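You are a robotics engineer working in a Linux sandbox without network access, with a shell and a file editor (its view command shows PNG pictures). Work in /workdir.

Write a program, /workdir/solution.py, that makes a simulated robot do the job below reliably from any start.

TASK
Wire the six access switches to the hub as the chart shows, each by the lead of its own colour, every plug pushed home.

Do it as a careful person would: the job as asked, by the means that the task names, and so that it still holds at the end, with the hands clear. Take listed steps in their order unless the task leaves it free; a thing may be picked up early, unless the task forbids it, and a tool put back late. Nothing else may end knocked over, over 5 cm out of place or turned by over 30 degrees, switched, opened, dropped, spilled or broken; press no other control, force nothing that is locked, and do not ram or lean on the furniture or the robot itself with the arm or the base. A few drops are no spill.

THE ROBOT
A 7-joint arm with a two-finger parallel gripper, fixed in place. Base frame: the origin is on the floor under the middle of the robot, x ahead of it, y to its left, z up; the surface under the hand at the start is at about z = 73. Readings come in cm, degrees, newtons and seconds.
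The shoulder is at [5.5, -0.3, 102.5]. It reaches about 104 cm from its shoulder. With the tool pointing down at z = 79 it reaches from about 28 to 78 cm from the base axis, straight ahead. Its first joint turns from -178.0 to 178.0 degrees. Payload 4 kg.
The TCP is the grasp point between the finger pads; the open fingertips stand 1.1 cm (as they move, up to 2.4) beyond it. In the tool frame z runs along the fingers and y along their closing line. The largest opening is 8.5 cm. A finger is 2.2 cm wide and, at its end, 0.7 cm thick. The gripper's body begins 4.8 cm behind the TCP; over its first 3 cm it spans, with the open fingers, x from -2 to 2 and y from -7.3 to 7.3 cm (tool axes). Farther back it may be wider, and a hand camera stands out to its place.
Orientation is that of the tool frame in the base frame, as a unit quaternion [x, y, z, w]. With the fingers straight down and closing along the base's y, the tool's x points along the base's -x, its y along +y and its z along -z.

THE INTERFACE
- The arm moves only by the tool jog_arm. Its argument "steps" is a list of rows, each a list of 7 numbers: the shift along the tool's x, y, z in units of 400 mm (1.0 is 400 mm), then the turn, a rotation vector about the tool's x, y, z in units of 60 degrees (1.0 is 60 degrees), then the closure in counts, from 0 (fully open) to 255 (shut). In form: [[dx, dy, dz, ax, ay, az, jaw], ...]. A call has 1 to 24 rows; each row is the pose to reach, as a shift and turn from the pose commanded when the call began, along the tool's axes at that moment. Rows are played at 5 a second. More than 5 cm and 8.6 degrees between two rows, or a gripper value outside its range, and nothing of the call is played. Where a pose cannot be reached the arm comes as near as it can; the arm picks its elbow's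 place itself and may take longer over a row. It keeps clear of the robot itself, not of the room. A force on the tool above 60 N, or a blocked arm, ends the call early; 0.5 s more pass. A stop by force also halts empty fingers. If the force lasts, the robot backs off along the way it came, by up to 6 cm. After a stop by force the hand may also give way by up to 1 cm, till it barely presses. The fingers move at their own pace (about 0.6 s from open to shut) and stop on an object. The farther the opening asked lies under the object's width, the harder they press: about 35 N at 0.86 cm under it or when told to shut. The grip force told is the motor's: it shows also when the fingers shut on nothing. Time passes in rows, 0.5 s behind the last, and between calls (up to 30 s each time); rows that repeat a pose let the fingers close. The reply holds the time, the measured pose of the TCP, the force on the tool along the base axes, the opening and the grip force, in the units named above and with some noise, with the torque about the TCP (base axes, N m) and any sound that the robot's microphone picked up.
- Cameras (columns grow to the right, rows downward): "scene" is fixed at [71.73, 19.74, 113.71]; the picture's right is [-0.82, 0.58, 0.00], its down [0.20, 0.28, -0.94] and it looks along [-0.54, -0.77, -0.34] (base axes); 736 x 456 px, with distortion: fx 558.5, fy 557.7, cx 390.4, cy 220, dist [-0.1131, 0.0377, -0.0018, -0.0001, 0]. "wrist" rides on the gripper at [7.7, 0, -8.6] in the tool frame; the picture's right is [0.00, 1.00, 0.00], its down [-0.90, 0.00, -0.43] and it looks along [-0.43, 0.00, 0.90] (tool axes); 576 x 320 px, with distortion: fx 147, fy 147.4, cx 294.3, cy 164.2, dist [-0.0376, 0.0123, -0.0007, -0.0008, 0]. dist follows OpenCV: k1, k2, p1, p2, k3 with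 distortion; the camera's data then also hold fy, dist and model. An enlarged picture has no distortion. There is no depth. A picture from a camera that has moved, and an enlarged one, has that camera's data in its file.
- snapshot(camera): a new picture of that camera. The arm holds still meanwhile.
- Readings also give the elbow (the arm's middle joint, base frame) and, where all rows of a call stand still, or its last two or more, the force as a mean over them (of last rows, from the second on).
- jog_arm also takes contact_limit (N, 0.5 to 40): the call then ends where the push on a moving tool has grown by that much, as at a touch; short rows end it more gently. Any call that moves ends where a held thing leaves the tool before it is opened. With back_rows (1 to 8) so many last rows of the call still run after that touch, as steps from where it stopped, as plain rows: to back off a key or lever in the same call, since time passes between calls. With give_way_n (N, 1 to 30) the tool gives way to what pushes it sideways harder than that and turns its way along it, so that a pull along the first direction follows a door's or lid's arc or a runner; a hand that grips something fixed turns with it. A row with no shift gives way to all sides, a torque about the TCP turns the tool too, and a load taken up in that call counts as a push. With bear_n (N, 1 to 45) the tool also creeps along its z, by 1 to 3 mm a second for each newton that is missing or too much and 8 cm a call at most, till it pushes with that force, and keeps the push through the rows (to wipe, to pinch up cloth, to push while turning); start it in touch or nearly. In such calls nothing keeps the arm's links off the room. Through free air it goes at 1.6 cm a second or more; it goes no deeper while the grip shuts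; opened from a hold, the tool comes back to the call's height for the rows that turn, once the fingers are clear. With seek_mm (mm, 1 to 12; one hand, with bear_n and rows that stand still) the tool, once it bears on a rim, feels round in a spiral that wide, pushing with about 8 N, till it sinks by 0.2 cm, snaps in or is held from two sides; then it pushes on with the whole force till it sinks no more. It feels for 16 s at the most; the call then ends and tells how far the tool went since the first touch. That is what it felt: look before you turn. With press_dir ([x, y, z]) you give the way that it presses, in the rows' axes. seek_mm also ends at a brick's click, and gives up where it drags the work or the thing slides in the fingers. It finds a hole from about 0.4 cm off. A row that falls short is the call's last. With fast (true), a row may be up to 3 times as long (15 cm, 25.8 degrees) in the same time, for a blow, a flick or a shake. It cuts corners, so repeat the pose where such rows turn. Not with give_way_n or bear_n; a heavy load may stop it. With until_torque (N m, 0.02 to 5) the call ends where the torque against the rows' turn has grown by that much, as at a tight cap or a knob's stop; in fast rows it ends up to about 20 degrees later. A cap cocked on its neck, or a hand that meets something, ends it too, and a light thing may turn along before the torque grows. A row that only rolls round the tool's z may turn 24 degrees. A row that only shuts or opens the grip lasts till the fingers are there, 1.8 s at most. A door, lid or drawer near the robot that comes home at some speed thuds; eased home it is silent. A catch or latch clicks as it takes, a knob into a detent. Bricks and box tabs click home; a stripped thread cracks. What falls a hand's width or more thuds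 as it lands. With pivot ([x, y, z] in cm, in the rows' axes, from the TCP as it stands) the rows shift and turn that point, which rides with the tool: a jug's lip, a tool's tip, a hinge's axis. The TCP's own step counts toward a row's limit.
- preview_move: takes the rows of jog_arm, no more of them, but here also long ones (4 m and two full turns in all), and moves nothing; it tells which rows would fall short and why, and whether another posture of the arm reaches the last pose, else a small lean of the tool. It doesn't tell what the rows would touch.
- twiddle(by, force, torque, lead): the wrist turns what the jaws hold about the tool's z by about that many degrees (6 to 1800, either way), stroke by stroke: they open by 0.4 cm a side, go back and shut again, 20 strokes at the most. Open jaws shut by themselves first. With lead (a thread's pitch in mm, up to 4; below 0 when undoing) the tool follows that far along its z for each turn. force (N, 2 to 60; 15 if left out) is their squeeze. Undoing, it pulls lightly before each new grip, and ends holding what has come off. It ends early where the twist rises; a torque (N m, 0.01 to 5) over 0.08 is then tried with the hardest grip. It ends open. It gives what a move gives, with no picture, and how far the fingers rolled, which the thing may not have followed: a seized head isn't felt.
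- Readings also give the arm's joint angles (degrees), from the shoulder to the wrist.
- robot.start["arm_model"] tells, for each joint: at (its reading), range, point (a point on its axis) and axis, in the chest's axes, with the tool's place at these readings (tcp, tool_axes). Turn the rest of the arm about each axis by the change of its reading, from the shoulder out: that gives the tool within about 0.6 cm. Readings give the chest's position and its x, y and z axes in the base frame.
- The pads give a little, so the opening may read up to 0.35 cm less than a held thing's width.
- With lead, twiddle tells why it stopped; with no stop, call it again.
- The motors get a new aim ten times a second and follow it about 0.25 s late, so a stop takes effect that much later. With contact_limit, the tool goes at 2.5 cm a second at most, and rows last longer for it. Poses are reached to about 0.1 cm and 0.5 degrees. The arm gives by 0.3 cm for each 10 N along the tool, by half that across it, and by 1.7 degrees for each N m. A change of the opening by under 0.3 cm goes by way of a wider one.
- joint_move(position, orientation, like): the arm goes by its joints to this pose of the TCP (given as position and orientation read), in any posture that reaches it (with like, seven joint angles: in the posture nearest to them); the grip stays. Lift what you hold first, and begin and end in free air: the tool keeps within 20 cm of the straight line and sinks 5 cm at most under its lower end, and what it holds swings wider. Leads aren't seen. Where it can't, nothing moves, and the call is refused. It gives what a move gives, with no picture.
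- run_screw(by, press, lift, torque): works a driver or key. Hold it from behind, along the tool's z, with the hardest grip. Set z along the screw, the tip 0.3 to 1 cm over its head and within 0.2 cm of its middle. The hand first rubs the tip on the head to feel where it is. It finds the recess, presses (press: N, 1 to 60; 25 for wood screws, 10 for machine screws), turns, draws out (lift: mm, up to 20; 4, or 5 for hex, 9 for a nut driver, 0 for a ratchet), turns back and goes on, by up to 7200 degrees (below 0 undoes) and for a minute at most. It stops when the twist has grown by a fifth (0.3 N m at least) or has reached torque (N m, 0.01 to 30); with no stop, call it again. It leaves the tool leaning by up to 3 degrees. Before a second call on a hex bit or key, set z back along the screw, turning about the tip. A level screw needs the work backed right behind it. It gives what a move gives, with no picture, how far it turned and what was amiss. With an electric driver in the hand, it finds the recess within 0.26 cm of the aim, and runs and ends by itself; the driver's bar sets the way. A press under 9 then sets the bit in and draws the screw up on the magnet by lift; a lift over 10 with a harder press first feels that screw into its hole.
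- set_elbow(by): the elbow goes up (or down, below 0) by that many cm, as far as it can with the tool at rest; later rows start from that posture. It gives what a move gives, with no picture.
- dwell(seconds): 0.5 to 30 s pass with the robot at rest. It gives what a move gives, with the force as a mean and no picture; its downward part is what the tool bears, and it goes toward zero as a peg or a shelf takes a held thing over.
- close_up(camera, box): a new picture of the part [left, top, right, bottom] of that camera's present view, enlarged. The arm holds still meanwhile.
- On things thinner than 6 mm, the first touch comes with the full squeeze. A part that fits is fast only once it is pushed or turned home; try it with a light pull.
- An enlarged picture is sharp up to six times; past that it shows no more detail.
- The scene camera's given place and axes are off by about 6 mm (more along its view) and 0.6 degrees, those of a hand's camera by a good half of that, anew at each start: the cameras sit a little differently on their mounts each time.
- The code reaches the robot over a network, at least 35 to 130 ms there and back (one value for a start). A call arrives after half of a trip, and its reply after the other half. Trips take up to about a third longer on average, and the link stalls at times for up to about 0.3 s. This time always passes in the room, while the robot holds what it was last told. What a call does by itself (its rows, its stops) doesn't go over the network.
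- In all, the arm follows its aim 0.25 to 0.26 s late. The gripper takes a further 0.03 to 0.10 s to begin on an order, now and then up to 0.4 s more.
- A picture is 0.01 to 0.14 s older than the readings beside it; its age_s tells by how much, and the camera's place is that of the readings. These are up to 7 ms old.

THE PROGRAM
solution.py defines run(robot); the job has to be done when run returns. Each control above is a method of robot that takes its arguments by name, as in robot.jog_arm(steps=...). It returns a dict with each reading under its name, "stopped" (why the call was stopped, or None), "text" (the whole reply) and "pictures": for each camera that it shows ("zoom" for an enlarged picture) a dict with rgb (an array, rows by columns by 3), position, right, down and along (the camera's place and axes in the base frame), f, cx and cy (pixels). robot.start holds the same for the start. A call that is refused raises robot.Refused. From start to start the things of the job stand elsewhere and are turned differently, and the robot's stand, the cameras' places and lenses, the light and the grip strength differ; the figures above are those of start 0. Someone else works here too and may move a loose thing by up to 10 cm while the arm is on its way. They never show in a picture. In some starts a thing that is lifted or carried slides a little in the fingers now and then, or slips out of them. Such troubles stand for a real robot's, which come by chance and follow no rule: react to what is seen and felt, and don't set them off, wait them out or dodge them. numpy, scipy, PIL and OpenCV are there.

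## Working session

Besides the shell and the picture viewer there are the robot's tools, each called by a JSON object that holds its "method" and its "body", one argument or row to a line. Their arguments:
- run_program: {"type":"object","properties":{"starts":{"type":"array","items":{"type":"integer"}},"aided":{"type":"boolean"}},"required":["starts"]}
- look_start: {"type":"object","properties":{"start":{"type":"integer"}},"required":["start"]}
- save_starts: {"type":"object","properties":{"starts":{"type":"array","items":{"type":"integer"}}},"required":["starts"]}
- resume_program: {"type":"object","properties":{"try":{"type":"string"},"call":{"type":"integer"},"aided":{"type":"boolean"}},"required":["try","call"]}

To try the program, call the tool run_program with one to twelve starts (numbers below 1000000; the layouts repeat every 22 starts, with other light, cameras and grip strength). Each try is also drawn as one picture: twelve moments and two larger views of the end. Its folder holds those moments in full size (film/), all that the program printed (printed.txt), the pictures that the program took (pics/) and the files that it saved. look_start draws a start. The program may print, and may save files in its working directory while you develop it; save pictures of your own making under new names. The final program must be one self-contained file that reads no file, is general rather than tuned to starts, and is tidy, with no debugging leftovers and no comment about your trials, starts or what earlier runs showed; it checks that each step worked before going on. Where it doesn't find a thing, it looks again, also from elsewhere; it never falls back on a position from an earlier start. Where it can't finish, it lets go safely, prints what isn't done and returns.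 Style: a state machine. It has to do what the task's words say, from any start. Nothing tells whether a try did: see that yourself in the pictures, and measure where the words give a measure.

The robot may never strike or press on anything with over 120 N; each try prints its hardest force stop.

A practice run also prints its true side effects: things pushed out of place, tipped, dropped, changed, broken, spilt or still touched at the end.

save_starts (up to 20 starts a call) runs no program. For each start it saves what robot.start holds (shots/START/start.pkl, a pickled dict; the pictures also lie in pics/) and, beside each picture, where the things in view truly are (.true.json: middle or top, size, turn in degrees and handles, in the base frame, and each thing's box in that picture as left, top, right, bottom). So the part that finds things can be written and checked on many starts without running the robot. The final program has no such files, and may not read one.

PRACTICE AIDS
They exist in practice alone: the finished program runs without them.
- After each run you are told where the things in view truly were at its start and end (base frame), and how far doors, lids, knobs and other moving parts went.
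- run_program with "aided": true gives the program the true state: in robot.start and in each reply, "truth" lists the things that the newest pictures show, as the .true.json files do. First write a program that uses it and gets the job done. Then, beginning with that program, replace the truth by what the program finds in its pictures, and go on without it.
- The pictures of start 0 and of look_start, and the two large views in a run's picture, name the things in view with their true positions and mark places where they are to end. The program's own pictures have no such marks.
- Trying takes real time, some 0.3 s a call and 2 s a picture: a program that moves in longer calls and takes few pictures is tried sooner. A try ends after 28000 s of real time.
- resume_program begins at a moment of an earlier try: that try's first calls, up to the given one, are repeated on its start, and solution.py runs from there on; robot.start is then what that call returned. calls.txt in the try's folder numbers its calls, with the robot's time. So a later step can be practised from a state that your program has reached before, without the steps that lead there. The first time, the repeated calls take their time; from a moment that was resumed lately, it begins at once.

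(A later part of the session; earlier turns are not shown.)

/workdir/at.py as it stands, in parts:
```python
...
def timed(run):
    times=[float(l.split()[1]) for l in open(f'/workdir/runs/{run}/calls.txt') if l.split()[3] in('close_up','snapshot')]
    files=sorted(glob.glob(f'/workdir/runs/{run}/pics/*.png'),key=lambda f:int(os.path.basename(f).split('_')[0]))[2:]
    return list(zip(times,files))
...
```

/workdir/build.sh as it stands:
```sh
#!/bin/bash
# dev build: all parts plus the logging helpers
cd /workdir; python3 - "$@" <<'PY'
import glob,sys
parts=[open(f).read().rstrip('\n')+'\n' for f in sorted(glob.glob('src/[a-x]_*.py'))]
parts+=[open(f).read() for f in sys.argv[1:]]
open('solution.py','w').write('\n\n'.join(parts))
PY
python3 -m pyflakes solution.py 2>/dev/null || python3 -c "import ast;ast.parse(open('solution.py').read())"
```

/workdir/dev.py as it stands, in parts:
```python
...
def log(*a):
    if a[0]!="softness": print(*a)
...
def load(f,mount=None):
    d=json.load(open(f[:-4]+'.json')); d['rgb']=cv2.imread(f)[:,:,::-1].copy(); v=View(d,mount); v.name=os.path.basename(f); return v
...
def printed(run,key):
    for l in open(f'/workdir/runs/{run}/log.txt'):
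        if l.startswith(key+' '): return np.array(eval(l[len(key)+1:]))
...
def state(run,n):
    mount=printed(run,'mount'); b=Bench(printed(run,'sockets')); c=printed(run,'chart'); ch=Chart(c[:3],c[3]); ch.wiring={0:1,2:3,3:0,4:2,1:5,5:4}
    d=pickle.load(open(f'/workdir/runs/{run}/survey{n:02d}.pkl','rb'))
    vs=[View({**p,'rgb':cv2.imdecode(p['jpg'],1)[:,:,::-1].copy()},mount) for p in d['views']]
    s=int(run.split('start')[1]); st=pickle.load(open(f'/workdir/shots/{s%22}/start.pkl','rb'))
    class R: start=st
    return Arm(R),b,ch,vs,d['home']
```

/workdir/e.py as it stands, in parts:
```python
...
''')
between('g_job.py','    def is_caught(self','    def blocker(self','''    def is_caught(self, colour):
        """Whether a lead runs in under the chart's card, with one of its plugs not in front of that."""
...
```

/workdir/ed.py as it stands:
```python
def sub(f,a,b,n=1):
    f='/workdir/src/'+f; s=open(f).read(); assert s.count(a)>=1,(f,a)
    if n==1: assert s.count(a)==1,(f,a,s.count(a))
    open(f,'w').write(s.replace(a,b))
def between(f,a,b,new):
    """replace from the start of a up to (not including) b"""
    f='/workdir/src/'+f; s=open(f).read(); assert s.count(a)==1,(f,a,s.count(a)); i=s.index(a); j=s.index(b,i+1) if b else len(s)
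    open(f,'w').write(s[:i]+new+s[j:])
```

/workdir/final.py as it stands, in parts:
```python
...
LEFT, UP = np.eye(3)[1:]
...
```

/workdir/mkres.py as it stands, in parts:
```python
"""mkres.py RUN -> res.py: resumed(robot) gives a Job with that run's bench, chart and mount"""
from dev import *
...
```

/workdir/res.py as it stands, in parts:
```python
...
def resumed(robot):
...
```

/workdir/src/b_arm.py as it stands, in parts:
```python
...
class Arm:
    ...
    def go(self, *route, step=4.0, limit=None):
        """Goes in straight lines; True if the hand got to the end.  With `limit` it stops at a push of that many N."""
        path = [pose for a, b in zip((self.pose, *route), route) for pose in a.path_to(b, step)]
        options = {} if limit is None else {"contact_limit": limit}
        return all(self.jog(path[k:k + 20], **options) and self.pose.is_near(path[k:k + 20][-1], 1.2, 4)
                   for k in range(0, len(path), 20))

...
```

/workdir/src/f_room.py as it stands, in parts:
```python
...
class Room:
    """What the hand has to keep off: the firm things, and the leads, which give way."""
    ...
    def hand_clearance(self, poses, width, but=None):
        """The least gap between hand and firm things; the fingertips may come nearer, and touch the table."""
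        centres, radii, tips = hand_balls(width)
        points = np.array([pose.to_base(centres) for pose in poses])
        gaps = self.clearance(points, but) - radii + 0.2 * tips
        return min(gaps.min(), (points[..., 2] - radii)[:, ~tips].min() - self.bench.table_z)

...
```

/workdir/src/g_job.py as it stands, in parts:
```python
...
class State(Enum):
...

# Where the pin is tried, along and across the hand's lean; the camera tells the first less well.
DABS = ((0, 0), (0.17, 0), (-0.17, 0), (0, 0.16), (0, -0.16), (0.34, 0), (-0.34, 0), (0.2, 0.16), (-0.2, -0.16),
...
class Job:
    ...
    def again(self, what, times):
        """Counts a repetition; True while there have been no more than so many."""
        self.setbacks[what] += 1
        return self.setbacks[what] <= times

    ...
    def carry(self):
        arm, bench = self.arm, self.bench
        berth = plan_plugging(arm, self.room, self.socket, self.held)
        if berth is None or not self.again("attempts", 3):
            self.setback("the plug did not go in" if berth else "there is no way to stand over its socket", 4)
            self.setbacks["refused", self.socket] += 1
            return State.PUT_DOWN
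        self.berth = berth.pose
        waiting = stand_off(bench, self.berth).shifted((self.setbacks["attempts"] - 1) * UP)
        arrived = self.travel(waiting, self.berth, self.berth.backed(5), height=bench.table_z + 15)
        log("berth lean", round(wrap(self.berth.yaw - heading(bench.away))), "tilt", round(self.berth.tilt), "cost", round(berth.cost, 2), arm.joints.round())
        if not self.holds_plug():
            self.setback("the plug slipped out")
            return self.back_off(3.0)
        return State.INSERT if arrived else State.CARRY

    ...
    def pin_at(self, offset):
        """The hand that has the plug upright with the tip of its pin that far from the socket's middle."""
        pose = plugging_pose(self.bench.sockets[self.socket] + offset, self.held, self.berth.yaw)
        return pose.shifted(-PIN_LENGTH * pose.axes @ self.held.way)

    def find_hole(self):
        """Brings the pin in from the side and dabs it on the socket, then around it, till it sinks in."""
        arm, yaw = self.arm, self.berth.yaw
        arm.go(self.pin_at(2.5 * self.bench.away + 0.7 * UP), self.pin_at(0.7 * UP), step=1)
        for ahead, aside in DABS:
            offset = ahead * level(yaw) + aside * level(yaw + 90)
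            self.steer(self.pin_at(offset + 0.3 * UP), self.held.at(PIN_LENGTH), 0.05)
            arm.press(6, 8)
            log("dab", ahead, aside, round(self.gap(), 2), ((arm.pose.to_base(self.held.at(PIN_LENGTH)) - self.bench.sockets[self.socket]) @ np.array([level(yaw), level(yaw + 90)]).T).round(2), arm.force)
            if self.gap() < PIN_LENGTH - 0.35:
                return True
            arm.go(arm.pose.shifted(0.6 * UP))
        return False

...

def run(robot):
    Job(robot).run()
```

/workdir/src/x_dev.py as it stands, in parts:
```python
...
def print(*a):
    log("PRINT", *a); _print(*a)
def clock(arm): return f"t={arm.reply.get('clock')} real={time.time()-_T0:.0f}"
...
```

View /workdir/v/a.png

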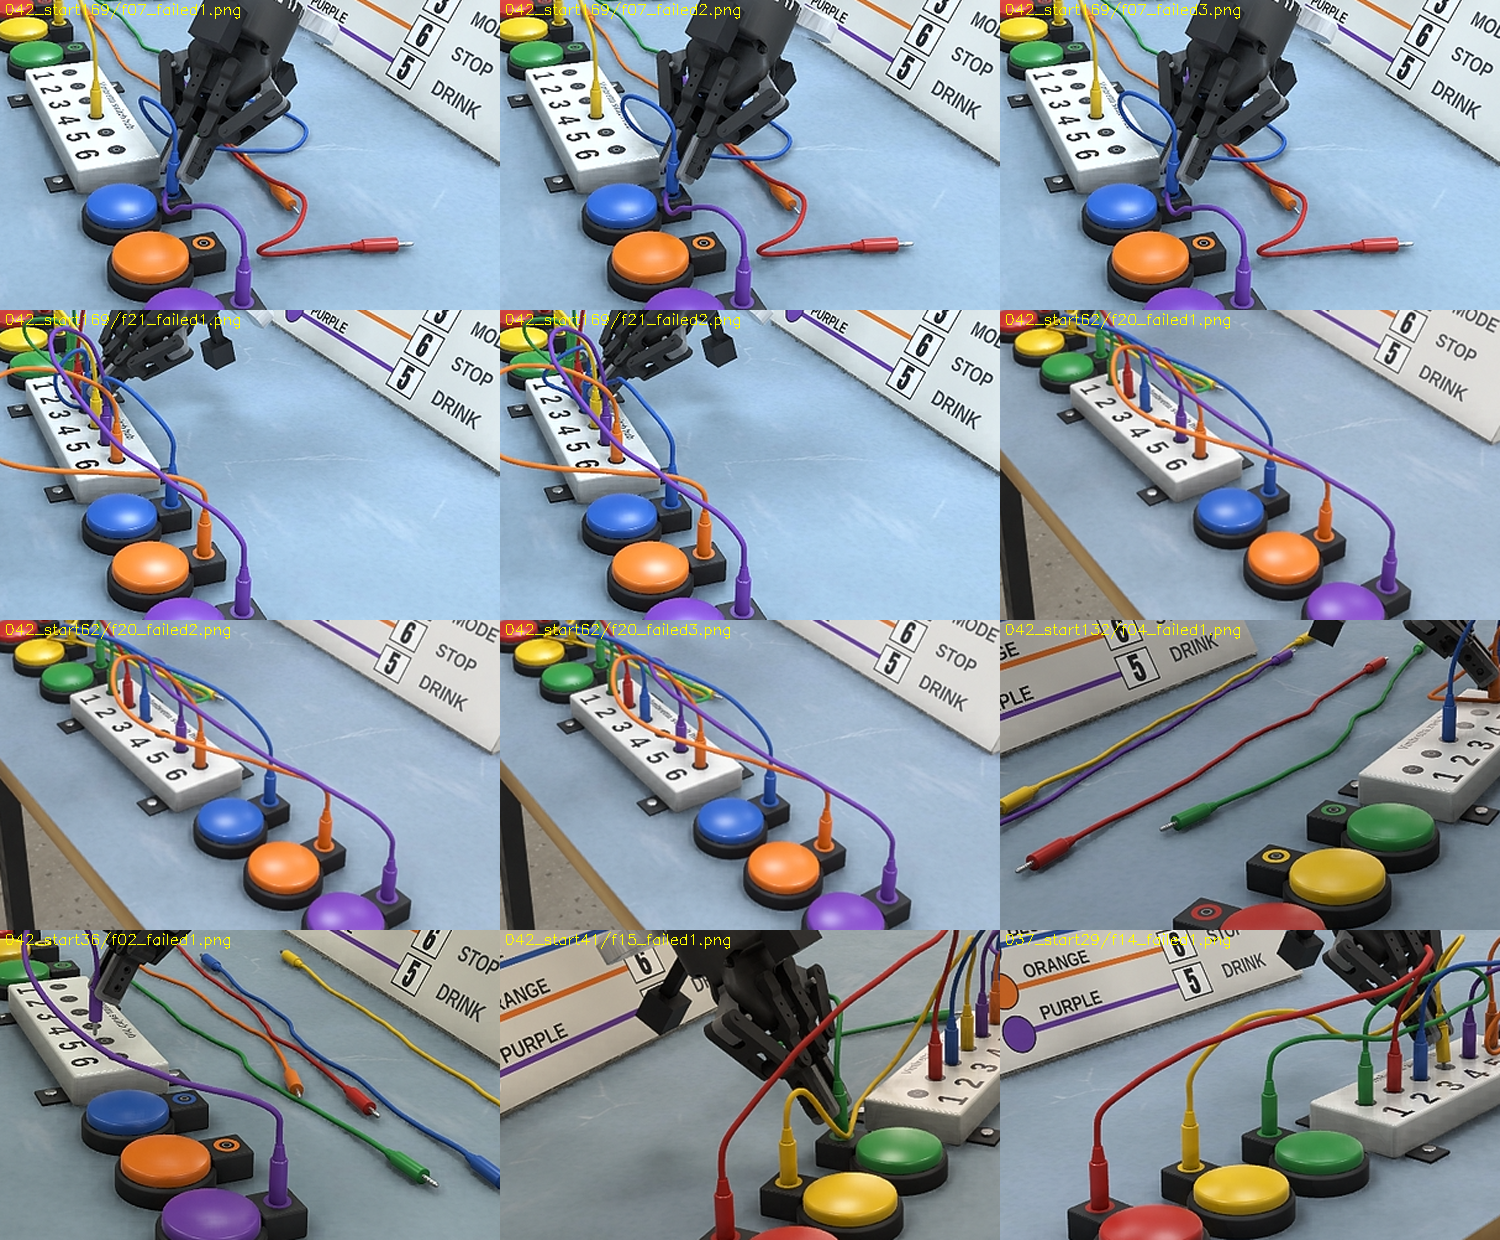

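```bash
cd /workdir && sed -n 1,75p src/a_core.py; for r in 042_start169:7 042_start62:20 042_start166:22; do d=${r%:*}; n=${r#*:}; grep -B3 "^survey $n\$" runs/$d/log.txt | head -3; done
```

```text
"""Wires six access switches to their hub as the chart shows.

A state machine: find the row of switches, measure the sockets (which also calibrates the hand
camera), read the chart, then, plug by plug: survey the leads, pick a plug up with the hand leaning,
stand it upright over its socket, push it home and check it.  Units are cm, degrees and newtons.
"""
from collections import Counter
from dataclasses import dataclass
from enum import Enum, auto
from itertools import permutations, product

import cv2
import numpy as np
from scipy.ndimage import binary_fill_holes, map_coordinates
from scipy.optimize import least_squares, linear_sum_assignment
from scipy.sparse.csgraph import dijkstra
from scipy.spatial import cKDTree
from scipy.spatial.transform import Rotation

LEFT, UP = np.eye(3)[1:]
COLOURS = ("red", "orange", "yellow", "green", "blue", "purple")
HUES = ((-22, 13), (13, 38), (38, 78), (95, 172), (207, 243), (250, 312))
BLANKED = -2  # less a colour: the label of a pixel where a fixed thing has that colour

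# Sizes of the things.
TABLE_Z = 73.0
HUB_HEIGHT, HUB_PITCH, HUB_DISC = 2.6, 3.4, 0.76
CAP_HEIGHT, CAP_RADIUS, CAP_TO_SOCKET = 2.3, 3.0, 4.3
BLOCK_HEIGHT, RING_OUTER, RING_INNER = 2.0, 0.85, 0.5
BARREL_RADIUS, BARREL_LENGTH, RELIEF_LENGTH, PIN_LENGTH = 0.55, 2.8, 0.9, 1.4
CABLE_RADIUS, CABLE_LENGTH = 0.2, 42.0
HUB_BOX = ((-10.7, -4.1, 0.0), (10.7, 3.3, HUB_HEIGHT))
HUB_FEET = ((7.0, -6.3, 0.0), (9.5, 5.5, 0.5))
BLOCK_BOX = ((-1.4, -3.0, -BLOCK_HEIGHT), (1.4, 1.4, 0.0))
CHART_WIDTH, CHART_HEIGHT, CHART_LEAN, CHART_FOOT = 43.0, 29.7, 30.0, 0.9
CHART_TOP_ROW, CHART_PITCH, CHART_DISC_X, CHART_LINE_END_X, CHART_BOX_X = 22.0, 3.865, -17.1, 2.45, 4.55

# Sizes of the robot.
UPPER_ARM, FOREARM, HAND_LENGTH = 42.1, 31.4, 31.0
JOINT_LIMITS = np.array([172.0, 122.0, 172.0, 142.0, 172.0, 115.0, 172.0])
JOINT_MARGINS = np.array([40.0, 25.0, 60.0, 14.0, 50.0, 20.0, 50.0])
ELBOW_SWINGS = np.arange(-60.0, 61.0, 10.0)
FINGER_CORNER = np.array([-1.1, 0.0, 2.4])
RELEASE_WIDTH = 1.8
SEATED_GAP = 0.13

# Winding a cable round the shut fingers: the cm taken up for each degree, and their place from the chart's corner.
WINDING_RATE, BEARING = 0.021, 1.8 - 1.2j

# The angles at which a plug may lie between the fingers, each with its cost in the plans.
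HOLDS = {40: 0.0, 46: 0.4, 33: 0.3, 27: 0.7}

# The numerals 1 to 6 as the chart prints them, row by row, 2 mm to a mark.
NUMERALS = (
    "........ ...###.. ..####.. ..####.. ...###.. ...###.. ...###.. "
    "...###.. ...###.. ...###.. ...###.. ...###.. ...###.. ........",
    "........ .#####.. .######. .##..##. .##..##. .##.###. ....###. "
    "...###.. ...##... ..###... .###.... .######. .######. ........",
    "........ ..####.. .######. .##..##. .....##. ....###. ...####. "
    "....###. .....##. .##..##. .##..##. .######. .######. ........",
    "........ ...####. ..#####. ..#####. ..#####. ..#####. .##.###. "
    ".##.###. .##.###. #######. ######## ....###. ....###. ........",
    "........ .######. .######. .##..... .#####.. .######. .######. "
    ".....##. .....##. .##..##. .##..##. .######. .######. ........",
    "........ ..####.. .######. .##..##. .##..... .##..... .######. "
    ".######. .##..##. .##..##. .##..##. .######. ..####.. ........",
)


# ---------------------------------------------------------------- geometry

def unit(v):
    v = np.asarray(v, float)
    return v / np.linalg.norm(v, axis=-1, keepdims=True)

released [-0.5  0.5 -0.1] None gap 0.020000000000000018
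STATE SURVEY t=503.6 real=861
chart match 448 996 458
wiring {0: 1, 2: 3, 3: 0, 4: 2, 1: 5, 5: 4}
STATE SURVEY t=1442.9 real=2151
chart match 803 816 824
released [-0.8 -0.5 -1.5] None gap 2.7755575615628914e-17
STATE SURVEY t=1488.2 real=2260
chart match 725 825 745
```

```bash
cd /workdir && python3 - <<'E'
from ed import *
sub('g_job.py','''# Where the pin is tried, along and across''','''# The pin's ways to a socket, one for each attempt, in cm away from the robot and up: low, which shoves hanging cables
# aside; from above, in case that swept one under the plug; low and past the socket, to leave such a cable behind.
APPROACHES = (((2.5, 0.7), (0, 0.7)), ((0, 3.5), (0, 0.7)), ((2.5, 0.6), (-1.3, 0.6), (0, 0.7)))

# Where the pin is tried, along and across''')
sub('g_job.py','''not self.again("attempts", 3):''','''not self.again("attempts", len(APPROACHES)):''')
sub('g_job.py','''        """Brings the pin in from the side and dabs it on the socket, then around it, till it sinks in."""
        arm, yaw = self.arm, self.berth.yaw
        arm.go(self.pin_at(2.5 * self.bench.away + 0.7 * UP), self.pin_at(0.7 * UP), step=1)
''','''        """Brings the pin over the socket and dabs it on that, then around it, till it sinks in."""
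        arm, yaw = self.arm, self.berth.yaw
        way = [self.pin_at(away * self.bench.away + up * UP) for away, up in APPROACHES[self.setbacks["attempts"] - 1]]
        arm.go(*(pose for pose in way if self.room.hand_clearance([pose], arm.width, self.socket) > 0), step=1)
''')
E
cat > mk11.py <<'E'
"""mk11.py RUN n: e11.py resumes at survey n and stops after one plug has been dealt with"""
import pickle,sys,subprocess,re
run,n=sys.argv[1],int(sys.argv[2])
subprocess.run(['python3','mkres.py',run])
home=pickle.load(open(f'runs/{run}/survey{n:02d}.pkl','rb'))['home']
open('e11.py','w').write(f'''
def run(robot):
    job = resumed(robot)
    job.plugged = { {int(k):int(v) for k,v in home.items()} }
    job.room = Room(job.bench, job.chart, set(job.plugged), job.room.cables, job.room.arches)
    job.room.top = 90
    state = State.SURVEY
    for _ in range(25):
        log("STATE", state.name, clock(job.arm))
        last, state = state, getattr(job, state.name.lower())()
        if last is State.RELEASE or state is State.DONE or (last is State.PUT_DOWN and job.socket is not None): break
''')
subprocess.run(['./build.sh','res.py','e11.py'])
L=open(f'runs/{run}/log.txt').read().split('\n'); i=L.index(f'survey {n}')
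t=[float(re.search(r't=([\d.]+)',l)[1]) for l in L[:i] if l.startswith('STATE SURVEY')][-1]
print([l for l in open(f'runs/{run}/calls.txt') if abs(float(l.split()[1])-t)<0.06])
E
python3 mk11.py 042_start144 27; grep -n "def printed" -A6 dev.py
```

```text
['1247 1669.9 s jog_arm\n']
9:def printed(run,key):
10-    for l in open(f'/workdir/runs/{run}/log.txt'):
11-        if l.startswith(key+' '): return np.array(eval(l[len(key)+1:]))
12-def save(im,n='a'): cv2.imwrite(f'/workdir/v/{n}.png',np.ascontiguousarray(im[:,:,::-1]))
13-def state(run,n):
14-    mount=printed(run,'mount'); b=Bench(printed(run,'sockets')); c=printed(run,'chart'); ch=Chart(c[:3],c[3]); ch.wiring={0:1,2:3,3:0,4:2,1:5,5:4}
15-    d=pickle.load(open(f'/workdir/runs/{run}/survey{n:02d}.pkl','rb'))
```

{"method": "resume_program", "body": {
  "try": "042_start144",
  "call": 1247
}}

```text
start 144: the program ran to its end; ended at 1726 s after 54 calls; force stops 1, the hardest at 60 N; side effects: none; picture: runs/043_start144/film.png
truly, at the start (base frame, cm): red lead middle [51.9, -28.3, 73.7]; red plug middle [45.8, -5.8, 73.6], turned 20.0 degrees; red plug middle [55.4, -51.3, 73.5], turned -170.0 degrees; yellow lead middle [61.9, -18.3, 73.3]; yellow plug middle [62.6, 5.1, 73.5], turned -1.0 degrees; yellow plug middle [61.2, -41.6, 73.5], turned 178.0 degrees; green lead middle [42.7, -30.3, 73.3]; green plug middle [43.0, -7.0, 73.5], turned 15.0 degrees; green plug middle [42.4, -53.7, 73.5], turned 156.0 degrees; blue lead middle [48.8, -38.7, 73.3]; blue plug middle [53.3, -15.9, 73.5], turned 9.0 degrees; blue plug middle [44.3, -61.6, 73.5], turned 77.0 degrees; orange lead middle [49.0, -20.5, 73.5]; orange plug middle [49.4, 2.5, 73.5], turned 171.0 degrees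; orange plug middle [55.0, -42.8, 73.5], turned 20.0 degrees; purple lead middle [56.9, -19.2, 73.3]
truly, at the end (base frame, cm): red lead middle [35.9, -10.9, 81.8]; red plug middle [37.5, 4.0, 76.2], turned 45.0 degrees; red plug middle [44.1, -27.0, 73.9], turned 74.0 degrees; yellow lead middle [42.6, -19.8, 76.1]; yellow plug middle [37.5, -3.5, 76.2], turned -173.0 degrees; yellow plug middle [39.7, -39.6, 73.6], turned -50.0 degrees; green lead middle [30.8, -16.5, 86.3]; green plug middle [37.5, -11.0, 76.2], turned 179.0 degrees; green plug middle [35.0, -18.5, 77.2], turned 61.0 degrees; blue lead middle [40.8, -31.3, 75.2]; blue plug middle [54.4, -21.8, 73.6], turned 105.0 degrees; blue plug middle [47.9, -46.0, 73.6], turned 45.0 degrees; orange lead middle [39.6, -27.9, 75.5]; orange plug middle [47.4, -8.1, 73.6], turned 173.0 degrees; orange plug middle [46.0, -42.3, 73.8], turned -11.0 degrees; purple lead middle [29.8, -45.1, 79.6]
red lead: a plug has come out
```

```bash
cd /workdir && python3 mk11.py 042_start169 7
```

```text
['379 503.6 s jog_arm\n']
```

{"method": "resume_program", "body": {
  "try": "042_start169",
  "call": 379
}}

```text
start 169: the program ran to its end; ended at 558 s after 53 calls; force stops 0; side effects: none; picture: runs/044_start169/film.png
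truly, at the start (base frame, cm): red lead middle [38.7, -20.3, 74.3]; red plug middle [55.7, -31.0, 73.5], turned -86.0 degrees; red plug middle [30.4, -2.2, 68.8], turned 51.0 degrees; yellow lead middle [28.1, -62.2, 73.3]; yellow plug middle [45.6, -46.7, 73.5], turned -48.0 degrees; yellow plug middle [10.5, -77.5, 73.5], turned 131.0 degrees; green lead middle [18.3, -46.2, 74.6]; green plug middle [14.5, -26.6, 73.9], turned 32.0 degrees; green plug middle [7.4, -65.0, 73.5], turned 138.0 degrees; blue lead middle [26.6, -55.4, 73.3]; blue plug middle [38.9, -36.1, 73.5], turned 156.0 degrees; blue plug middle [10.6, -72.3, 73.5], turned 90.0 degrees; orange lead middle [31.7, -38.5, 73.3]; orange plug middle [46.5, -20.4, 73.5], turned 131.0 degrees; orange plug middle [16.9, -56.5, 73.5], turned 129.0 degrees; purple lead middle [32.7, -47.1, 73.5]
truly, at the end (base frame, cm): red lead middle [13.9, -55.4, 75.3]; red plug middle [29.2, -42.3, 73.8], turned -37.0 degrees; red plug middle [10.1, -63.9, 73.7], turned -96.0 degrees; yellow lead middle [21.2, -25.6, 77.0]; yellow plug middle [38.2, -21.9, 76.2], turned 132.0 degrees; yellow plug middle [4.0, -37.6, 73.6], turned -33.0 degrees; green lead middle [45.2, -34.1, 73.8]; green plug middle [59.9, -30.7, 73.6], turned 24.0 degrees; green plug middle [25.7, -44.8, 73.6], turned 90.0 degrees; blue lead middle [26.9, -59.6, 73.3]; blue plug middle [34.1, -40.0, 73.6], turned 13.0 degrees; blue plug middle [9.0, -73.3, 73.6], turned 115.0 degrees; orange lead middle [32.6, -38.3, 73.3]; orange plug middle [46.9, -19.9, 73.6], turned -30.0 degrees; orange plug middle [17.5, -56.0, 73.6], turned 32.0 degrees; purple lead middle [31.4, -51.8, 73.5]
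yellow lead: a plug has come out
```

```bash
cd /workdir && ./build.sh && python3 mkfinal.py
```

```text
once []
unknown set() 2176 lines
```

{"method": "run_program", "body": {
  "starts": [210,232,254,213,235,216,200,217,220,212,205,207]
}}

```text
start 210: the program ran to its end; ended at 1950 s after 1489 calls; force stops 0; side effects: none; picture: runs/045_start210/film.png
truly, at the start (base frame, cm): red lead middle [51.9, -28.3, 73.7]; red plug middle [45.8, -5.8, 73.6], turned 20.0 degrees; red plug middle [55.4, -51.3, 73.5], turned -170.0 degrees; yellow lead middle [61.9, -18.3, 73.3]; yellow plug middle [62.6, 5.1, 73.5], turned -1.0 degrees; yellow plug middle [61.2, -41.6, 73.5], turned 178.0 degrees; green lead middle [42.7, -30.3, 73.3]; green plug middle [43.0, -7.0, 73.5], turned 15.0 degrees; green plug middle [42.4, -53.7, 73.5], turned 156.0 degrees; blue lead middle [48.8, -38.7, 73.3]; blue plug middle [53.3, -15.9, 73.5], turned 9.0 degrees; blue plug middle [44.3, -61.6, 73.5], turned 77.0 degrees; orange lead middle [49.0, -20.5, 73.5]; orange plug middle [49.4, 2.5, 73.5], turned 171.0 degrees; orange plug middle [55.0, -42.8, 73.5], turned 20.0 degrees; purple lead middle [56.9, -19.2, 73.3]
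truly, at the end (base frame, cm): red lead middle [39.6, -9.4, 78.3]; red plug middle [37.5, 4.0, 76.2], turned 13.0 degrees; red plug middle [35.0, -21.9, 76.8], turned -116.0 degrees; yellow lead middle [34.3, -18.7, 81.8]; yellow plug middle [37.5, -3.5, 76.2], turned -174.0 degrees; yellow plug middle [35.0, -28.7, 76.8], turned 64.0 degrees; green lead middle [31.3, -16.8, 86.5]; green plug middle [37.5, -11.0, 76.2], turned -179.0 degrees; green plug middle [35.0, -18.5, 76.8], turned 64.0 degrees; blue lead middle [38.6, -32.0, 77.2]; blue plug middle [35.0, -25.3, 76.8], turned 178.0 degrees; blue plug middle [37.5, -43.0, 76.2], turned 20.0 degrees; orange lead middle [35.7, -36.4, 80.0]; orange plug middle [35.0, -35.5, 76.8], turned -6.0 degrees; orange plug middle [37.5, -50.5, 76.2], turned 46.0 degrees; purple lead middle [31.9, -44.4, 84.8]
yellow lead: there is no room for the fingers
purple lead: the plug did not go in
purple lead: the plug did not go in
purple lead: the plug did not go in
All six leads are plugged in.

start 232: the program ran to its end; ended at 2084 s after 1662 calls; force stops 0; side effects: none; picture: runs/045_start232/film.png
truly, at the start (base frame, cm): red lead middle [51.9, -28.3, 73.7]; red plug middle [45.8, -5.8, 73.6], turned 20.0 degrees; red plug middle [55.4, -51.3, 73.5], turned -170.0 degrees; yellow lead middle [61.9, -18.3, 73.3]; yellow plug middle [62.6, 5.1, 73.5], turned -1.0 degrees; yellow plug middle [61.2, -41.6, 73.5], turned 178.0 degrees; green lead middle [42.7, -30.3, 73.3]; green plug middle [43.0, -7.0, 73.5], turned 15.0 degrees; green plug middle [42.4, -53.7, 73.5], turned 156.0 degrees; blue lead middle [48.8, -38.7, 73.3]; blue plug middle [53.3, -15.9, 73.5], turned 9.0 degrees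; blue plug middle [44.3, -61.6, 73.5], turned 77.0 degrees; orange lead middle [49.0, -20.5, 73.5]; orange plug middle [49.4, 2.5, 73.5], turned 171.0 degrees; orange plug middle [55.0, -42.8, 73.5], turned 20.0 degrees; purple lead middle [56.9, -19.2, 73.3]
truly, at the end (base frame, cm): red lead middle [32.7, -10.3, 85.5]; red plug middle [37.5, 4.0, 76.2], turned -49.0 degrees; red plug middle [35.0, -21.9, 76.8], turned 8.0 degrees; yellow lead middle [34.2, -19.2, 81.8]; yellow plug middle [37.5, -3.5, 76.2], turned -174.0 degrees; yellow plug middle [35.0, -28.7, 76.8], turned 153.0 degrees; green lead middle [30.6, -16.7, 85.9]; green plug middle [37.5, -11.0, 76.2], turned -179.0 degrees; green plug middle [35.0, -18.5, 76.8], turned 62.0 degrees; blue lead middle [35.0, -33.1, 79.1]; blue plug middle [35.0, -25.3, 76.8], turned 157.0 degrees; blue plug middle [37.5, -43.0, 76.2], turned 22.0 degrees; orange lead middle [36.6, -37.6, 79.0]; orange plug middle [35.0, -35.5, 76.8], turned -4.0 degrees; orange plug middle [37.5, -50.5, 76.2], turned 134.0 degrees; purple lead middle [35.3, -43.0, 81.2]
yellow lead: there is no room for the fingers
yellow lead: the fingers did not shut on the plug alone
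All six leads are plugged in.

start 254: the program ran to its end; ended at 1700 s after 1310 calls; force stops 0; side effects: none; picture: runs/045_start254/film.png
truly, at the start (base frame, cm): red lead middle [51.9, -28.3, 73.7]; red plug middle [45.8, -5.8, 73.6], turned 20.0 degrees; red plug middle [55.4, -51.3, 73.5], turned -170.0 degrees; yellow lead middle [61.9, -18.3, 73.3]; yellow plug middle [62.6, 5.1, 73.5], turned -1.0 degrees; yellow plug middle [61.2, -41.6, 73.5], turned 178.0 degrees; green lead middle [42.7, -30.3, 73.3]; green plug middle [43.0, -7.0, 73.5], turned 15.0 degrees; green plug middle [42.4, -53.7, 73.5], turned 156.0 degrees; blue lead middle [48.8, -38.7, 73.3]; blue plug middle [53.3, -15.9, 73.5], turned 9.0 degrees; blue plug middle [44.3, -61.6, 73.5], turned 77.0 degrees; orange lead middle [49.0, -20.5, 73.5]; orange plug middle [49.4, 2.5, 73.5], turned 171.0 degrees; orange plug middle [55.0, -42.8, 73.5], turned 20.0 degrees; purple lead middle [56.9, -19.2, 73.3]
truly, at the end (base frame, cm): red lead middle [39.8, -9.2, 78.6]; red plug middle [37.5, 4.0, 76.2], turned 18.0 degrees; red plug middle [35.0, -21.9, 76.8], turned -117.0 degrees; yellow lead middle [34.3, -18.7, 81.8]; yellow plug middle [37.5, -3.5, 76.2], turned -175.0 degrees; yellow plug middle [35.0, -28.7, 76.8], turned 63.0 degrees; green lead middle [31.4, -16.6, 86.6]; green plug middle [37.5, -11.0, 76.2], turned -177.0 degrees; green plug middle [35.0, -18.5, 76.8], turned 60.0 degrees; blue lead middle [38.7, -32.4, 77.3]; blue plug middle [35.0, -25.3, 76.8], turned 175.0 degrees; blue plug middle [37.5, -43.0, 76.2], turned 21.0 degrees; orange lead middle [35.9, -36.6, 79.9]; orange plug middle [35.0, -35.5, 76.7], turned 45.0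 degrees; orange plug middle [37.5, -50.5, 76.2], turned 41.0 degrees; purple lead middle [32.1, -43.9, 85.0]
yellow lead: there is no room for the fingers
purple lead: the plug did not go in
All six leads are plugged in.

start 213: the program ran to its end; ended at 2163 s after 1608 calls; force stops 0; side effects: none; picture: runs/045_start213/film.png
truly, at the start (base frame, cm): red lead middle [38.7, -20.3, 74.3]; red plug middle [55.7, -31.0, 73.5], turned -86.0 degrees; red plug middle [30.4, -2.2, 68.8], turned 51.0 degrees; yellow lead middle [28.1, -62.2, 73.3]; yellow plug middle [45.6, -46.8, 73.5], turned -48.0 degrees; yellow plug middle [10.5, -77.5, 73.5], turned 131.0 degrees; green lead middle [18.3, -46.3, 74.6]; green plug middle [14.5, -26.6, 73.9], turned 32.0 degrees; green plug middle [7.4, -65.0, 73.5], turned 138.0 degrees; blue lead middle [26.6, -55.4, 73.3]; blue plug middle [38.9, -36.1, 73.5], turned 156.0 degrees; blue plug middle [10.6, -72.3, 73.5], turned 90.0 degrees; orange lead middle [31.7, -38.5, 73.3]; orange plug middle [46.5, -20.5, 73.5], turned 131.0 degrees; orange plug middle [16.9, -56.5, 73.5], turned 129.0 degrees; purple lead middle [32.7, -47.1, 73.5]
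truly, at the end (base frame, cm): red lead middle [31.8, -28.0, 84.6]; red plug middle [43.5, -16.6, 76.2], turned -54.0 degrees; red plug middle [23.4, -33.2, 76.8], turned 61.0 degrees; yellow lead middle [23.5, -29.4, 80.6]; yellow plug middle [38.2, -21.9, 76.2], turned 131.0 degrees; yellow plug middle [18.6, -38.0, 76.8], turned 122.0 degrees; green lead middle [27.5, -32.4, 78.3]; green plug middle [32.9, -27.2, 76.2], turned -8.0 degrees; green plug middle [25.8, -30.8, 76.8], turned -120.0 degrees; blue lead middle [19.0, -43.5, 78.0]; blue plug middle [21.0, -35.6, 76.8], turned 130.0 degrees; blue plug middle [10.3, -49.9, 76.2], turned -30.0 degrees; orange lead middle [5.1, -43.5, 83.7]; orange plug middle [13.8, -42.8, 76.8], turned 107.0 degrees; orange plug middle [4.9, -55.2, 76.2], turned -12.0 degrees; purple lead middle [5.7, -47.0, 85.4]
yellow lead: there is no room for the fingers
yellow lead: there is no room for the fingers
All six leads are plugged in.

start 235: the program ran to its end; ended at 2175 s after 1557 calls; force stops 0; side effects: none; picture: runs/045_start235/film.png
truly, at the start (base frame, cm): red lead middle [38.7, -20.3, 74.3]; red plug middle [55.7, -31.0, 73.5], turned -86.0 degrees; red plug middle [30.4, -2.2, 68.8], turned 51.0 degrees; yellow lead middle [28.1, -62.2, 73.3]; yellow plug middle [45.6, -46.7, 73.5], turned -48.0 degrees; yellow plug middle [10.5, -77.5, 73.5], turned 131.0 degrees; green lead middle [18.3, -46.2, 74.6]; green plug middle [14.5, -26.6, 73.9], turned 32.0 degrees; green plug middle [7.4, -65.0, 73.5], turned 138.0 degrees; blue lead middle [26.6, -55.4, 73.3]; blue plug middle [38.9, -36.1, 73.5], turned 156.0 degrees; blue plug middle [10.6, -72.3, 73.5], turned 90.0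 degrees; orange lead middle [31.7, -38.5, 73.3]; orange plug middle [46.5, -20.4, 73.5], turned 131.0 degrees; orange plug middle [16.9, -56.5, 73.5], turned 129.0 degrees; purple lead middle [32.7, -47.1, 73.5]
truly, at the end (base frame, cm): red lead middle [32.5, -24.6, 82.6]; red plug middle [43.5, -16.6, 76.2], turned 173.0 degrees; red plug middle [23.4, -33.2, 76.8], turned -114.0 degrees; yellow lead middle [26.5, -29.5, 87.1]; yellow plug middle [38.2, -21.9, 76.2], turned 152.0 degrees; yellow plug middle [18.6, -37.9, 76.8], turned -18.0 degrees; green lead middle [24.2, -33.7, 80.3]; green plug middle [32.9, -27.2, 76.2], turned 129.0 degrees; green plug middle [25.8, -30.8, 76.8], turned -29.0 degrees; blue lead middle [19.8, -38.9, 78.4]; blue plug middle [21.0, -35.5, 76.8], turned -12.0 degrees; blue plug middle [10.3, -49.8, 76.2], turned -13.0 degrees; orange lead middle [13.0, -44.3, 79.7]; orange plug middle [13.8, -42.8, 76.8], turned -162.0 degrees; orange plug middle [5.0, -55.1, 76.2], turned 129.0 degrees; purple lead middle [8.4, -52.4, 81.2]
blue lead: there is no way to stand over its socket
blue lead: the plug did not go in
purple lead: there is no room for the fingers
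orange lead: there is no room for the fingers
All six leads are plugged in.

start 216: the program ran to its end; ended at 1672 s after 1604 calls; force stops 0; side effects: none; picture: runs/045_start216/film.png
truly, at the start (base frame, cm): red lead middle [51.0, -10.1, 73.3]; red plug middle [51.9, 13.2, 73.5], turned 161.0 degrees; red plug middle [50.4, -33.4, 73.5], turned 132.0 degrees; yellow lead middle [62.6, -24.9, 73.4]; yellow plug middle [60.6, -1.7, 73.5], turned 6.0 degrees; yellow plug middle [65.0, -47.8, 73.6], turned 178.0 degrees; green lead middle [43.1, -24.2, 73.3]; green plug middle [41.8, -0.9, 73.5], turned 16.0 degrees; green plug middle [44.4, -47.5, 73.5], turned 165.0 degrees; blue lead middle [57.0, -29.8, 73.3]; blue plug middle [52.4, -7.2, 73.5], turned 135.0 degrees; blue plug middle [59.4, -52.5, 73.5], turned -9.0 degrees; orange lead middle [47.5, -14.5, 73.3]; orange plug middle [47.8, 8.9, 73.5], turned 38.0 degrees; orange plug middle [47.2, -37.8, 73.5], turned 173.0 degrees; purple lead middle [58.5, -21.4, 73.4]
truly, at the end (base frame, cm): red lead middle [34.2, -4.9, 86.8]; red plug middle [37.5, 9.0, 76.2], turned -178.0 degrees; red plug middle [35.0, -16.9, 76.8], turned 47.0 degrees; yellow lead middle [53.7, -46.8, 73.8]; yellow plug middle [58.2, -64.8, 73.6], turned -169.0 degrees; green lead middle [35.8, -14.6, 78.7]; green plug middle [37.5, -6.0, 76.2], turned -178.0 degrees; green plug middle [35.0, -13.5, 76.8], turned 62.0 degrees; blue lead middle [31.2, -27.7, 85.9]; blue plug middle [35.0, -20.3, 76.8], turned 128.0 degrees; blue plug middle [37.5, -38.0, 76.2], turned 11.0 degrees; orange lead middle [30.2, -37.0, 85.3]; orange plug middle [35.0, -30.5, 76.8], turned 119.0 degrees; orange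 plug middle [37.5, -45.5, 76.2], turned 31.0 degrees; purple lead middle [32.0, -38.9, 85.2]; purple plug middle [35.0, -27.1, 76.8], turned 121.0 degrees
purple lead: there is no room for the fingers
yellow lead: something is in the fingers' way
Not done: no plug in hub socket 4, the yellow switch.

start 200: the program ran to its end; ended at 1478 s after 1210 calls; force stops 0; side effects: none; picture: runs/045_start200/film.png
truly, at the start (base frame, cm): red lead middle [26.3, -53.9, 73.3]; red plug middle [43.1, -37.7, 73.5], turned 110.0 degrees; red plug middle [9.6, -70.3, 73.5], turned 119.0 degrees; yellow lead middle [27.8, -67.7, 73.3]; yellow plug middle [43.1, -50.1, 73.5], turned -40.0 degrees; yellow plug middle [12.8, -85.4, 73.5], turned 140.0 degrees; green lead middle [21.2, -48.5, 73.4]; green plug middle [35.4, -30.2, 73.5], turned -45.0 degrees; green plug middle [9.1, -68.4, 73.5], turned 147.0 degrees; blue lead middle [8.8, -63.2, 73.8]; blue plug middle [23.8, -71.6, 73.9], turned 11.0 degrees; blue plug middle [-7.6, -74.6, 73.5], turned -37.0 degrees; orange lead middle [22.8, -52.1, 73.3]; orange plug middle [39.9, -36.3, 73.5], turned 54.0 degrees; orange plug middle [5.6, -68.0, 73.5], turned 124.0 degrees; purple lead middle [28.2, -57.5, 73.3]
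truly, at the end (base frame, cm): red lead middle [19.3, -33.3, 85.7]; red plug middle [32.9, -27.2, 76.2], turned 140.0 degrees; red plug middle [12.8, -43.8, 76.8], turned -13.0 degrees; yellow lead middle [16.4, -42.4, 84.1]; yellow plug middle [27.6, -32.5, 76.2], turned 119.0 degrees; yellow plug middle [8.0, -48.6, 76.8], turned -46.0 degrees; green lead middle [12.6, -42.0, 83.7]; green plug middle [22.3, -37.8, 76.2], turned 146.0 degrees; green plug middle [15.2, -41.4, 76.8], turned -23.0 degrees; blue lead middle [0.9, -48.2, 84.4]; blue plug middle [10.4, -46.2, 76.8], turned -7.0 degrees; blue plug middle [-0.3, -60.4, 76.2], turned 56.0 degrees; orange lead middle [-1.8, -54.6, 80.7]; orange plug middle [3.2, -53.4, 76.8], turned 58.0 degrees; orange plug middle [-5.6, -65.8, 76.2], turned 3.0 degrees; purple lead middle [-2.3, -58.9, 81.2]
blue lead: there is no room for the fingers
blue lead: there is no room for the fingers
All six leads are plugged in.

start 217: the program ran to its end; ended at 1386 s after 1141 calls; force stops 0; side effects: none; picture: runs/045_start217/film.png
truly, at the start (base frame, cm): red lead middle [39.1, -40.1, 73.3]; red plug middle [52.7, -21.1, 73.5], turned 136.0 degrees; red plug middle [23.2, -56.9, 73.5], turned -22.0 degrees; yellow lead middle [34.5, -64.1, 73.3]; yellow plug middle [50.8, -47.4, 73.5], turned -44.0 degrees; yellow plug middle [18.0, -80.7, 73.5], turned 134.0 degrees; green lead middle [28.5, -44.0, 73.3]; green plug middle [44.9, -27.3, 73.5], turned -32.0 degrees; green plug middle [12.2, -60.7, 73.5], turned 117.0 degrees; blue lead middle [24.0, -63.4, 73.3]; blue plug middle [40.5, -46.9, 73.5], turned 130.0 degrees; blue plug middle [7.6, -79.9, 73.5], turned -37.0 degrees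; orange lead middle [30.3, -52.8, 73.6]; orange plug middle [50.8, -50.6, 73.7], turned 164.0 degrees; orange plug middle [13.4, -67.3, 73.5], turned 134.0 degrees; purple lead middle [38.9, -52.5, 73.3]
truly, at the end (base frame, cm): red lead middle [29.2, -28.8, 84.2]; red plug middle [43.5, -23.7, 76.2], turned 101.0 degrees; red plug middle [23.4, -40.2, 76.8], turned 47.0 degrees; yellow lead middle [24.5, -34.6, 84.7]; yellow plug middle [38.2, -29.0, 76.2], turned 92.0 degrees; yellow plug middle [18.6, -45.1, 76.8], turned 43.0 degrees; green lead middle [24.4, -39.4, 80.1]; green plug middle [32.9, -34.3, 76.2], turned 168.0 degrees; green plug middle [25.9, -37.8, 76.8], turned -4.0 degrees; blue lead middle [11.5, -45.8, 85.8]; blue plug middle [21.0, -42.6, 76.8], turned 121.0 degrees; blue plug middle [10.3, -56.9, 76.2], turned -1.0 degrees; orange lead middle [5.4, -51.2, 85.2]; orange plug middle [13.8, -49.8, 76.8], turned 91.0 degrees; orange plug middle [5.0, -62.2, 76.2], turned 5.0 degrees; purple lead middle [8.8, -55.8, 82.0]
orange lead: there is no room for the fingers
orange lead: there is no room for the fingers
orange lead: there is no room for the fingers
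All six leads are plugged in.
The plug in hub socket 2 is not seen to be home.
The plug in hub socket 3 is not seen to be home.

start 220: the program ran to its end; ended at 1392 s after 1132 calls; force stops 0; side effects: none; picture: runs/045_start220/film.png
truly, at the start (base frame, cm): red lead middle [34.8, -52.7, 73.3]; red plug middle [51.7, -36.5, 73.5], turned 94.0 degrees; red plug middle [18.0, -68.9, 73.5], turned 115.0 degrees; yellow lead middle [37.9, -63.2, 73.3]; yellow plug middle [53.5, -45.8, 73.5], turned -42.0 degrees; yellow plug middle [22.1, -80.4, 73.5], turned 135.0 degrees; green lead middle [25.3, -55.2, 73.3]; green plug middle [42.0, -39.2, 73.5], turned -53.0 degrees; green plug middle [11.2, -73.7, 73.5], turned 102.0 degrees; blue lead middle [16.4, -61.4, 73.4]; blue plug middle [35.7, -48.6, 73.5], turned -66.0 degrees; blue plug middle [-1.0, -76.9, 73.5], turned 133.0 degrees; orange lead middle [28.6, -44.9, 73.3]; orange plug middle [45.0, -28.3, 73.5], turned 58.0 degrees; orange plug middle [12.3, -61.7, 73.5], turned 126.0 degrees; purple lead middle [41.9, -56.9, 73.3]
truly, at the end (base frame, cm): red lead middle [29.5, -29.1, 84.9]; red plug middle [43.5, -23.7, 76.2], turned 101.0 degrees; red plug middle [23.4, -40.2, 76.8], turned 44.0 degrees; yellow lead middle [26.3, -39.1, 79.9]; yellow plug middle [38.2, -29.0, 76.2], turned 118.0 degrees; yellow plug middle [18.6, -45.1, 76.8], turned 25.0 degrees; green lead middle [23.6, -39.4, 79.8]; green plug middle [32.9, -34.3, 76.2], turned 169.0 degrees; green plug middle [25.9, -37.9, 76.8], turned -4.0 degrees; blue lead middle [11.2, -44.8, 84.1]; blue plug middle [21.0, -42.6, 76.8], turned 75.0 degrees; blue plug middle [10.3, -56.9, 76.2], turned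 -14.0 degrees; orange lead middle [5.2, -50.2, 83.5]; orange plug middle [13.8, -49.8, 76.8], turned 62.0 degrees; orange plug middle [5.0, -62.2, 76.2], turned 3.0 degrees; purple lead middle [8.8, -55.5, 82.2]
blue lead: there is no room for the fingers
blue lead: there is no room for the fingers
All six leads are plugged in.
The plug in hub socket 3 is not seen to be home.

start 212: the program ran to its end; ended at 1081 s after 854 calls; force stops 0; side effects: none; picture: runs/045_start212/film.png
truly, at the start (base frame, cm): red lead middle [28.1, -52.0, 73.3]; red plug middle [45.0, -36.0, 73.5], turned 33.0 degrees; red plug middle [11.1, -68.0, 73.5], turned 123.0 degrees; yellow lead middle [24.7, -68.6, 73.3]; yellow plug middle [41.6, -52.4, 73.5], turned -46.0 degrees; yellow plug middle [7.8, -84.6, 73.5], turned 133.0 degrees; green lead middle [16.8, -55.1, 73.3]; green plug middle [31.2, -36.7, 73.5], turned -23.0 degrees; green plug middle [2.6, -73.5, 73.5], turned 35.0 degrees; blue lead middle [20.6, -61.9, 73.3]; blue plug middle [37.0, -45.3, 73.5], turned 61.0 degrees; blue plug middle [4.1, -78.4, 73.5], turned -34.0 degrees; orange lead middle [28.8, -47.3, 73.5]; orange plug middle [44.0, -29.9, 73.5], turned -46.0 degrees; orange plug middle [19.5, -68.0, 73.5], turned 172.0 degrees; purple lead middle [28.4, -60.7, 73.3]
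truly, at the end (base frame, cm): red lead middle [23.9, -31.1, 86.7]; red plug middle [36.4, -23.7, 76.2], turned 140.0 degrees; red plug middle [16.3, -40.2, 76.8], turned -6.0 degrees; yellow lead middle [22.5, -38.4, 78.6]; yellow plug middle [31.1, -29.0, 76.2], turned 144.0 degrees; yellow plug middle [11.6, -45.1, 76.8], turned 1.0 degrees; green lead middle [18.3, -41.0, 79.3]; green plug middle [25.8, -34.3, 76.2], turned 133.0 degrees; green plug middle [18.8, -37.8, 76.8], turned 5.0 degrees; blue lead middle [8.5, -45.0, 80.2]; blue plug middle [14.0, -42.6, 76.8], turned 62.0 degrees; blue plug middle [3.2, -56.9, 76.1], turned -2.0 degrees; orange lead middle [-1.9, -50.4, 83.5]; orange plug middle [6.7, -49.8, 76.7], turned 58.0 degrees; orange plug middle [-2.1, -62.2, 76.2], turned -2.0 degrees; purple lead middle [-2.4, -53.3, 83.8]
All six leads are plugged in.

start 205: the program ran to its end; ended at 1384 s after 1066 calls; force stops 0; side effects: none; picture: runs/045_start205/film.png
truly, at the start (base frame, cm): red lead middle [36.4, -49.4, 73.4]; red plug middle [51.3, -31.6, 73.5], turned 140.0 degrees; red plug middle [25.0, -69.5, 73.5], turned -23.0 degrees; yellow lead middle [48.3, -63.1, 73.3]; yellow plug middle [65.4, -47.2, 73.5], turned -47.0 degrees; yellow plug middle [31.2, -78.9, 73.5], turned 132.0 degrees; green lead middle [25.5, -60.1, 73.3]; green plug middle [40.3, -42.0, 73.5], turned -39.0 degrees; green plug middle [10.7, -78.2, 73.5], turned 140.0 degrees; blue lead middle [31.3, -64.2, 73.3]; blue plug middle [47.0, -46.9, 73.5], turned 61.0 degrees; blue plug middle [15.6, -81.5, 73.5], turned -31.0 degrees; orange lead middle [32.9, -56.7, 73.3]; orange plug middle [49.4, -40.3, 73.5], turned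 132.0 degrees; orange plug middle [16.4, -73.0, 73.5], turned 138.0 degrees; purple lead middle [38.0, -60.9, 73.3]
truly, at the end (base frame, cm): red lead middle [32.9, -32.5, 84.4]; red plug middle [47.0, -27.2, 76.2], turned 56.0 degrees; red plug middle [26.9, -43.7, 76.8], turned 104.0 degrees; yellow lead middle [28.6, -37.1, 84.9]; yellow plug middle [41.7, -32.5, 76.2], turned 84.0 degrees; yellow plug middle [22.1, -48.6, 76.8], turned 46.0 degrees; green lead middle [28.7, -44.5, 78.4]; green plug middle [36.4, -37.8, 76.2], turned -177.0 degrees; green plug middle [29.3, -41.4, 76.8], turned -25.0 degrees; blue lead middle [14.7, -48.4, 84.0]; blue plug middle [24.5, -46.2, 76.8], turned 72.0 degrees; blue plug middle [13.8, -60.5, 76.2], turned 2.0 degrees; orange lead middle [13.2, -53.9, 83.3]; orange plug middle [17.3, -53.4, 76.8], turned 18.0 degrees; orange plug middle [8.5, -65.8, 76.2], turned 12.0 degrees; purple lead middle [9.9, -60.7, 78.6]
orange lead: the plug did not go in
All six leads are plugged in.

start 207: the program ran to its end; ended at 1560 s after 1153 calls; force stops 0; side effects: none; picture: runs/045_start207/film.png
truly, at the start (base frame, cm): red lead middle [57.6, -27.4, 73.3]; red plug middle [58.1, -4.1, 73.5], turned 161.0 degrees; red plug middle [56.4, -50.8, 73.5], turned 7.0 degrees; yellow lead middle [65.4, -36.1, 73.3]; yellow plug middle [64.6, -12.8, 73.5], turned 3.0 degrees; yellow plug middle [64.5, -59.3, 73.5], turned 180.0 degrees; green lead middle [47.0, -34.4, 73.4]; green plug middle [46.2, -11.1, 73.5], turned 6.0 degrees; green plug middle [47.0, -57.7, 73.5], turned -179.0 degrees; blue lead middle [56.6, -44.0, 73.4]; blue plug middle [67.9, -24.5, 73.6], turned -53.0 degrees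; blue plug middle [52.1, -66.6, 73.5], turned 173.0 degrees; orange lead middle [48.4, -26.1, 73.3]; orange plug middle [49.7, -2.8, 73.5], turned -3.0 degrees; orange plug middle [46.0, -49.3, 73.6], turned 174.0 degrees; purple lead middle [66.8, -28.8, 73.3]
truly, at the end (base frame, cm): red lead middle [38.8, -15.0, 86.6]; red plug middle [42.5, -1.0, 76.2], turned 176.0 degrees; red plug middle [40.0, -26.9, 76.8], turned 60.0 degrees; yellow lead middle [40.6, -23.2, 79.3]; yellow plug middle [42.5, -8.5, 76.2], turned -145.0 degrees; yellow plug middle [40.0, -33.7, 76.8], turned 27.0 degrees; green lead middle [42.7, -25.4, 77.4]; green plug middle [42.5, -16.0, 76.2], turned -145.0 degrees; green plug middle [40.0, -23.5, 76.8], turned 50.0 degrees; blue lead middle [34.5, -39.5, 84.2]; blue plug middle [40.0, -30.3, 76.8], turned 134.0 degrees; blue plug middle [42.5, -48.0, 76.2], turned 34.0 degrees; orange lead middle [40.5, -46.2, 86.3]; orange plug middle [40.0, -40.5, 76.8], turned 143.0 degrees; orange plug middle [42.5, -55.5, 76.2], turned -137.0 degrees; purple lead middle [40.6, -48.6, 79.2]
green lead: the fingers did not shut on the plug alone
All six leads are plugged in.
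```

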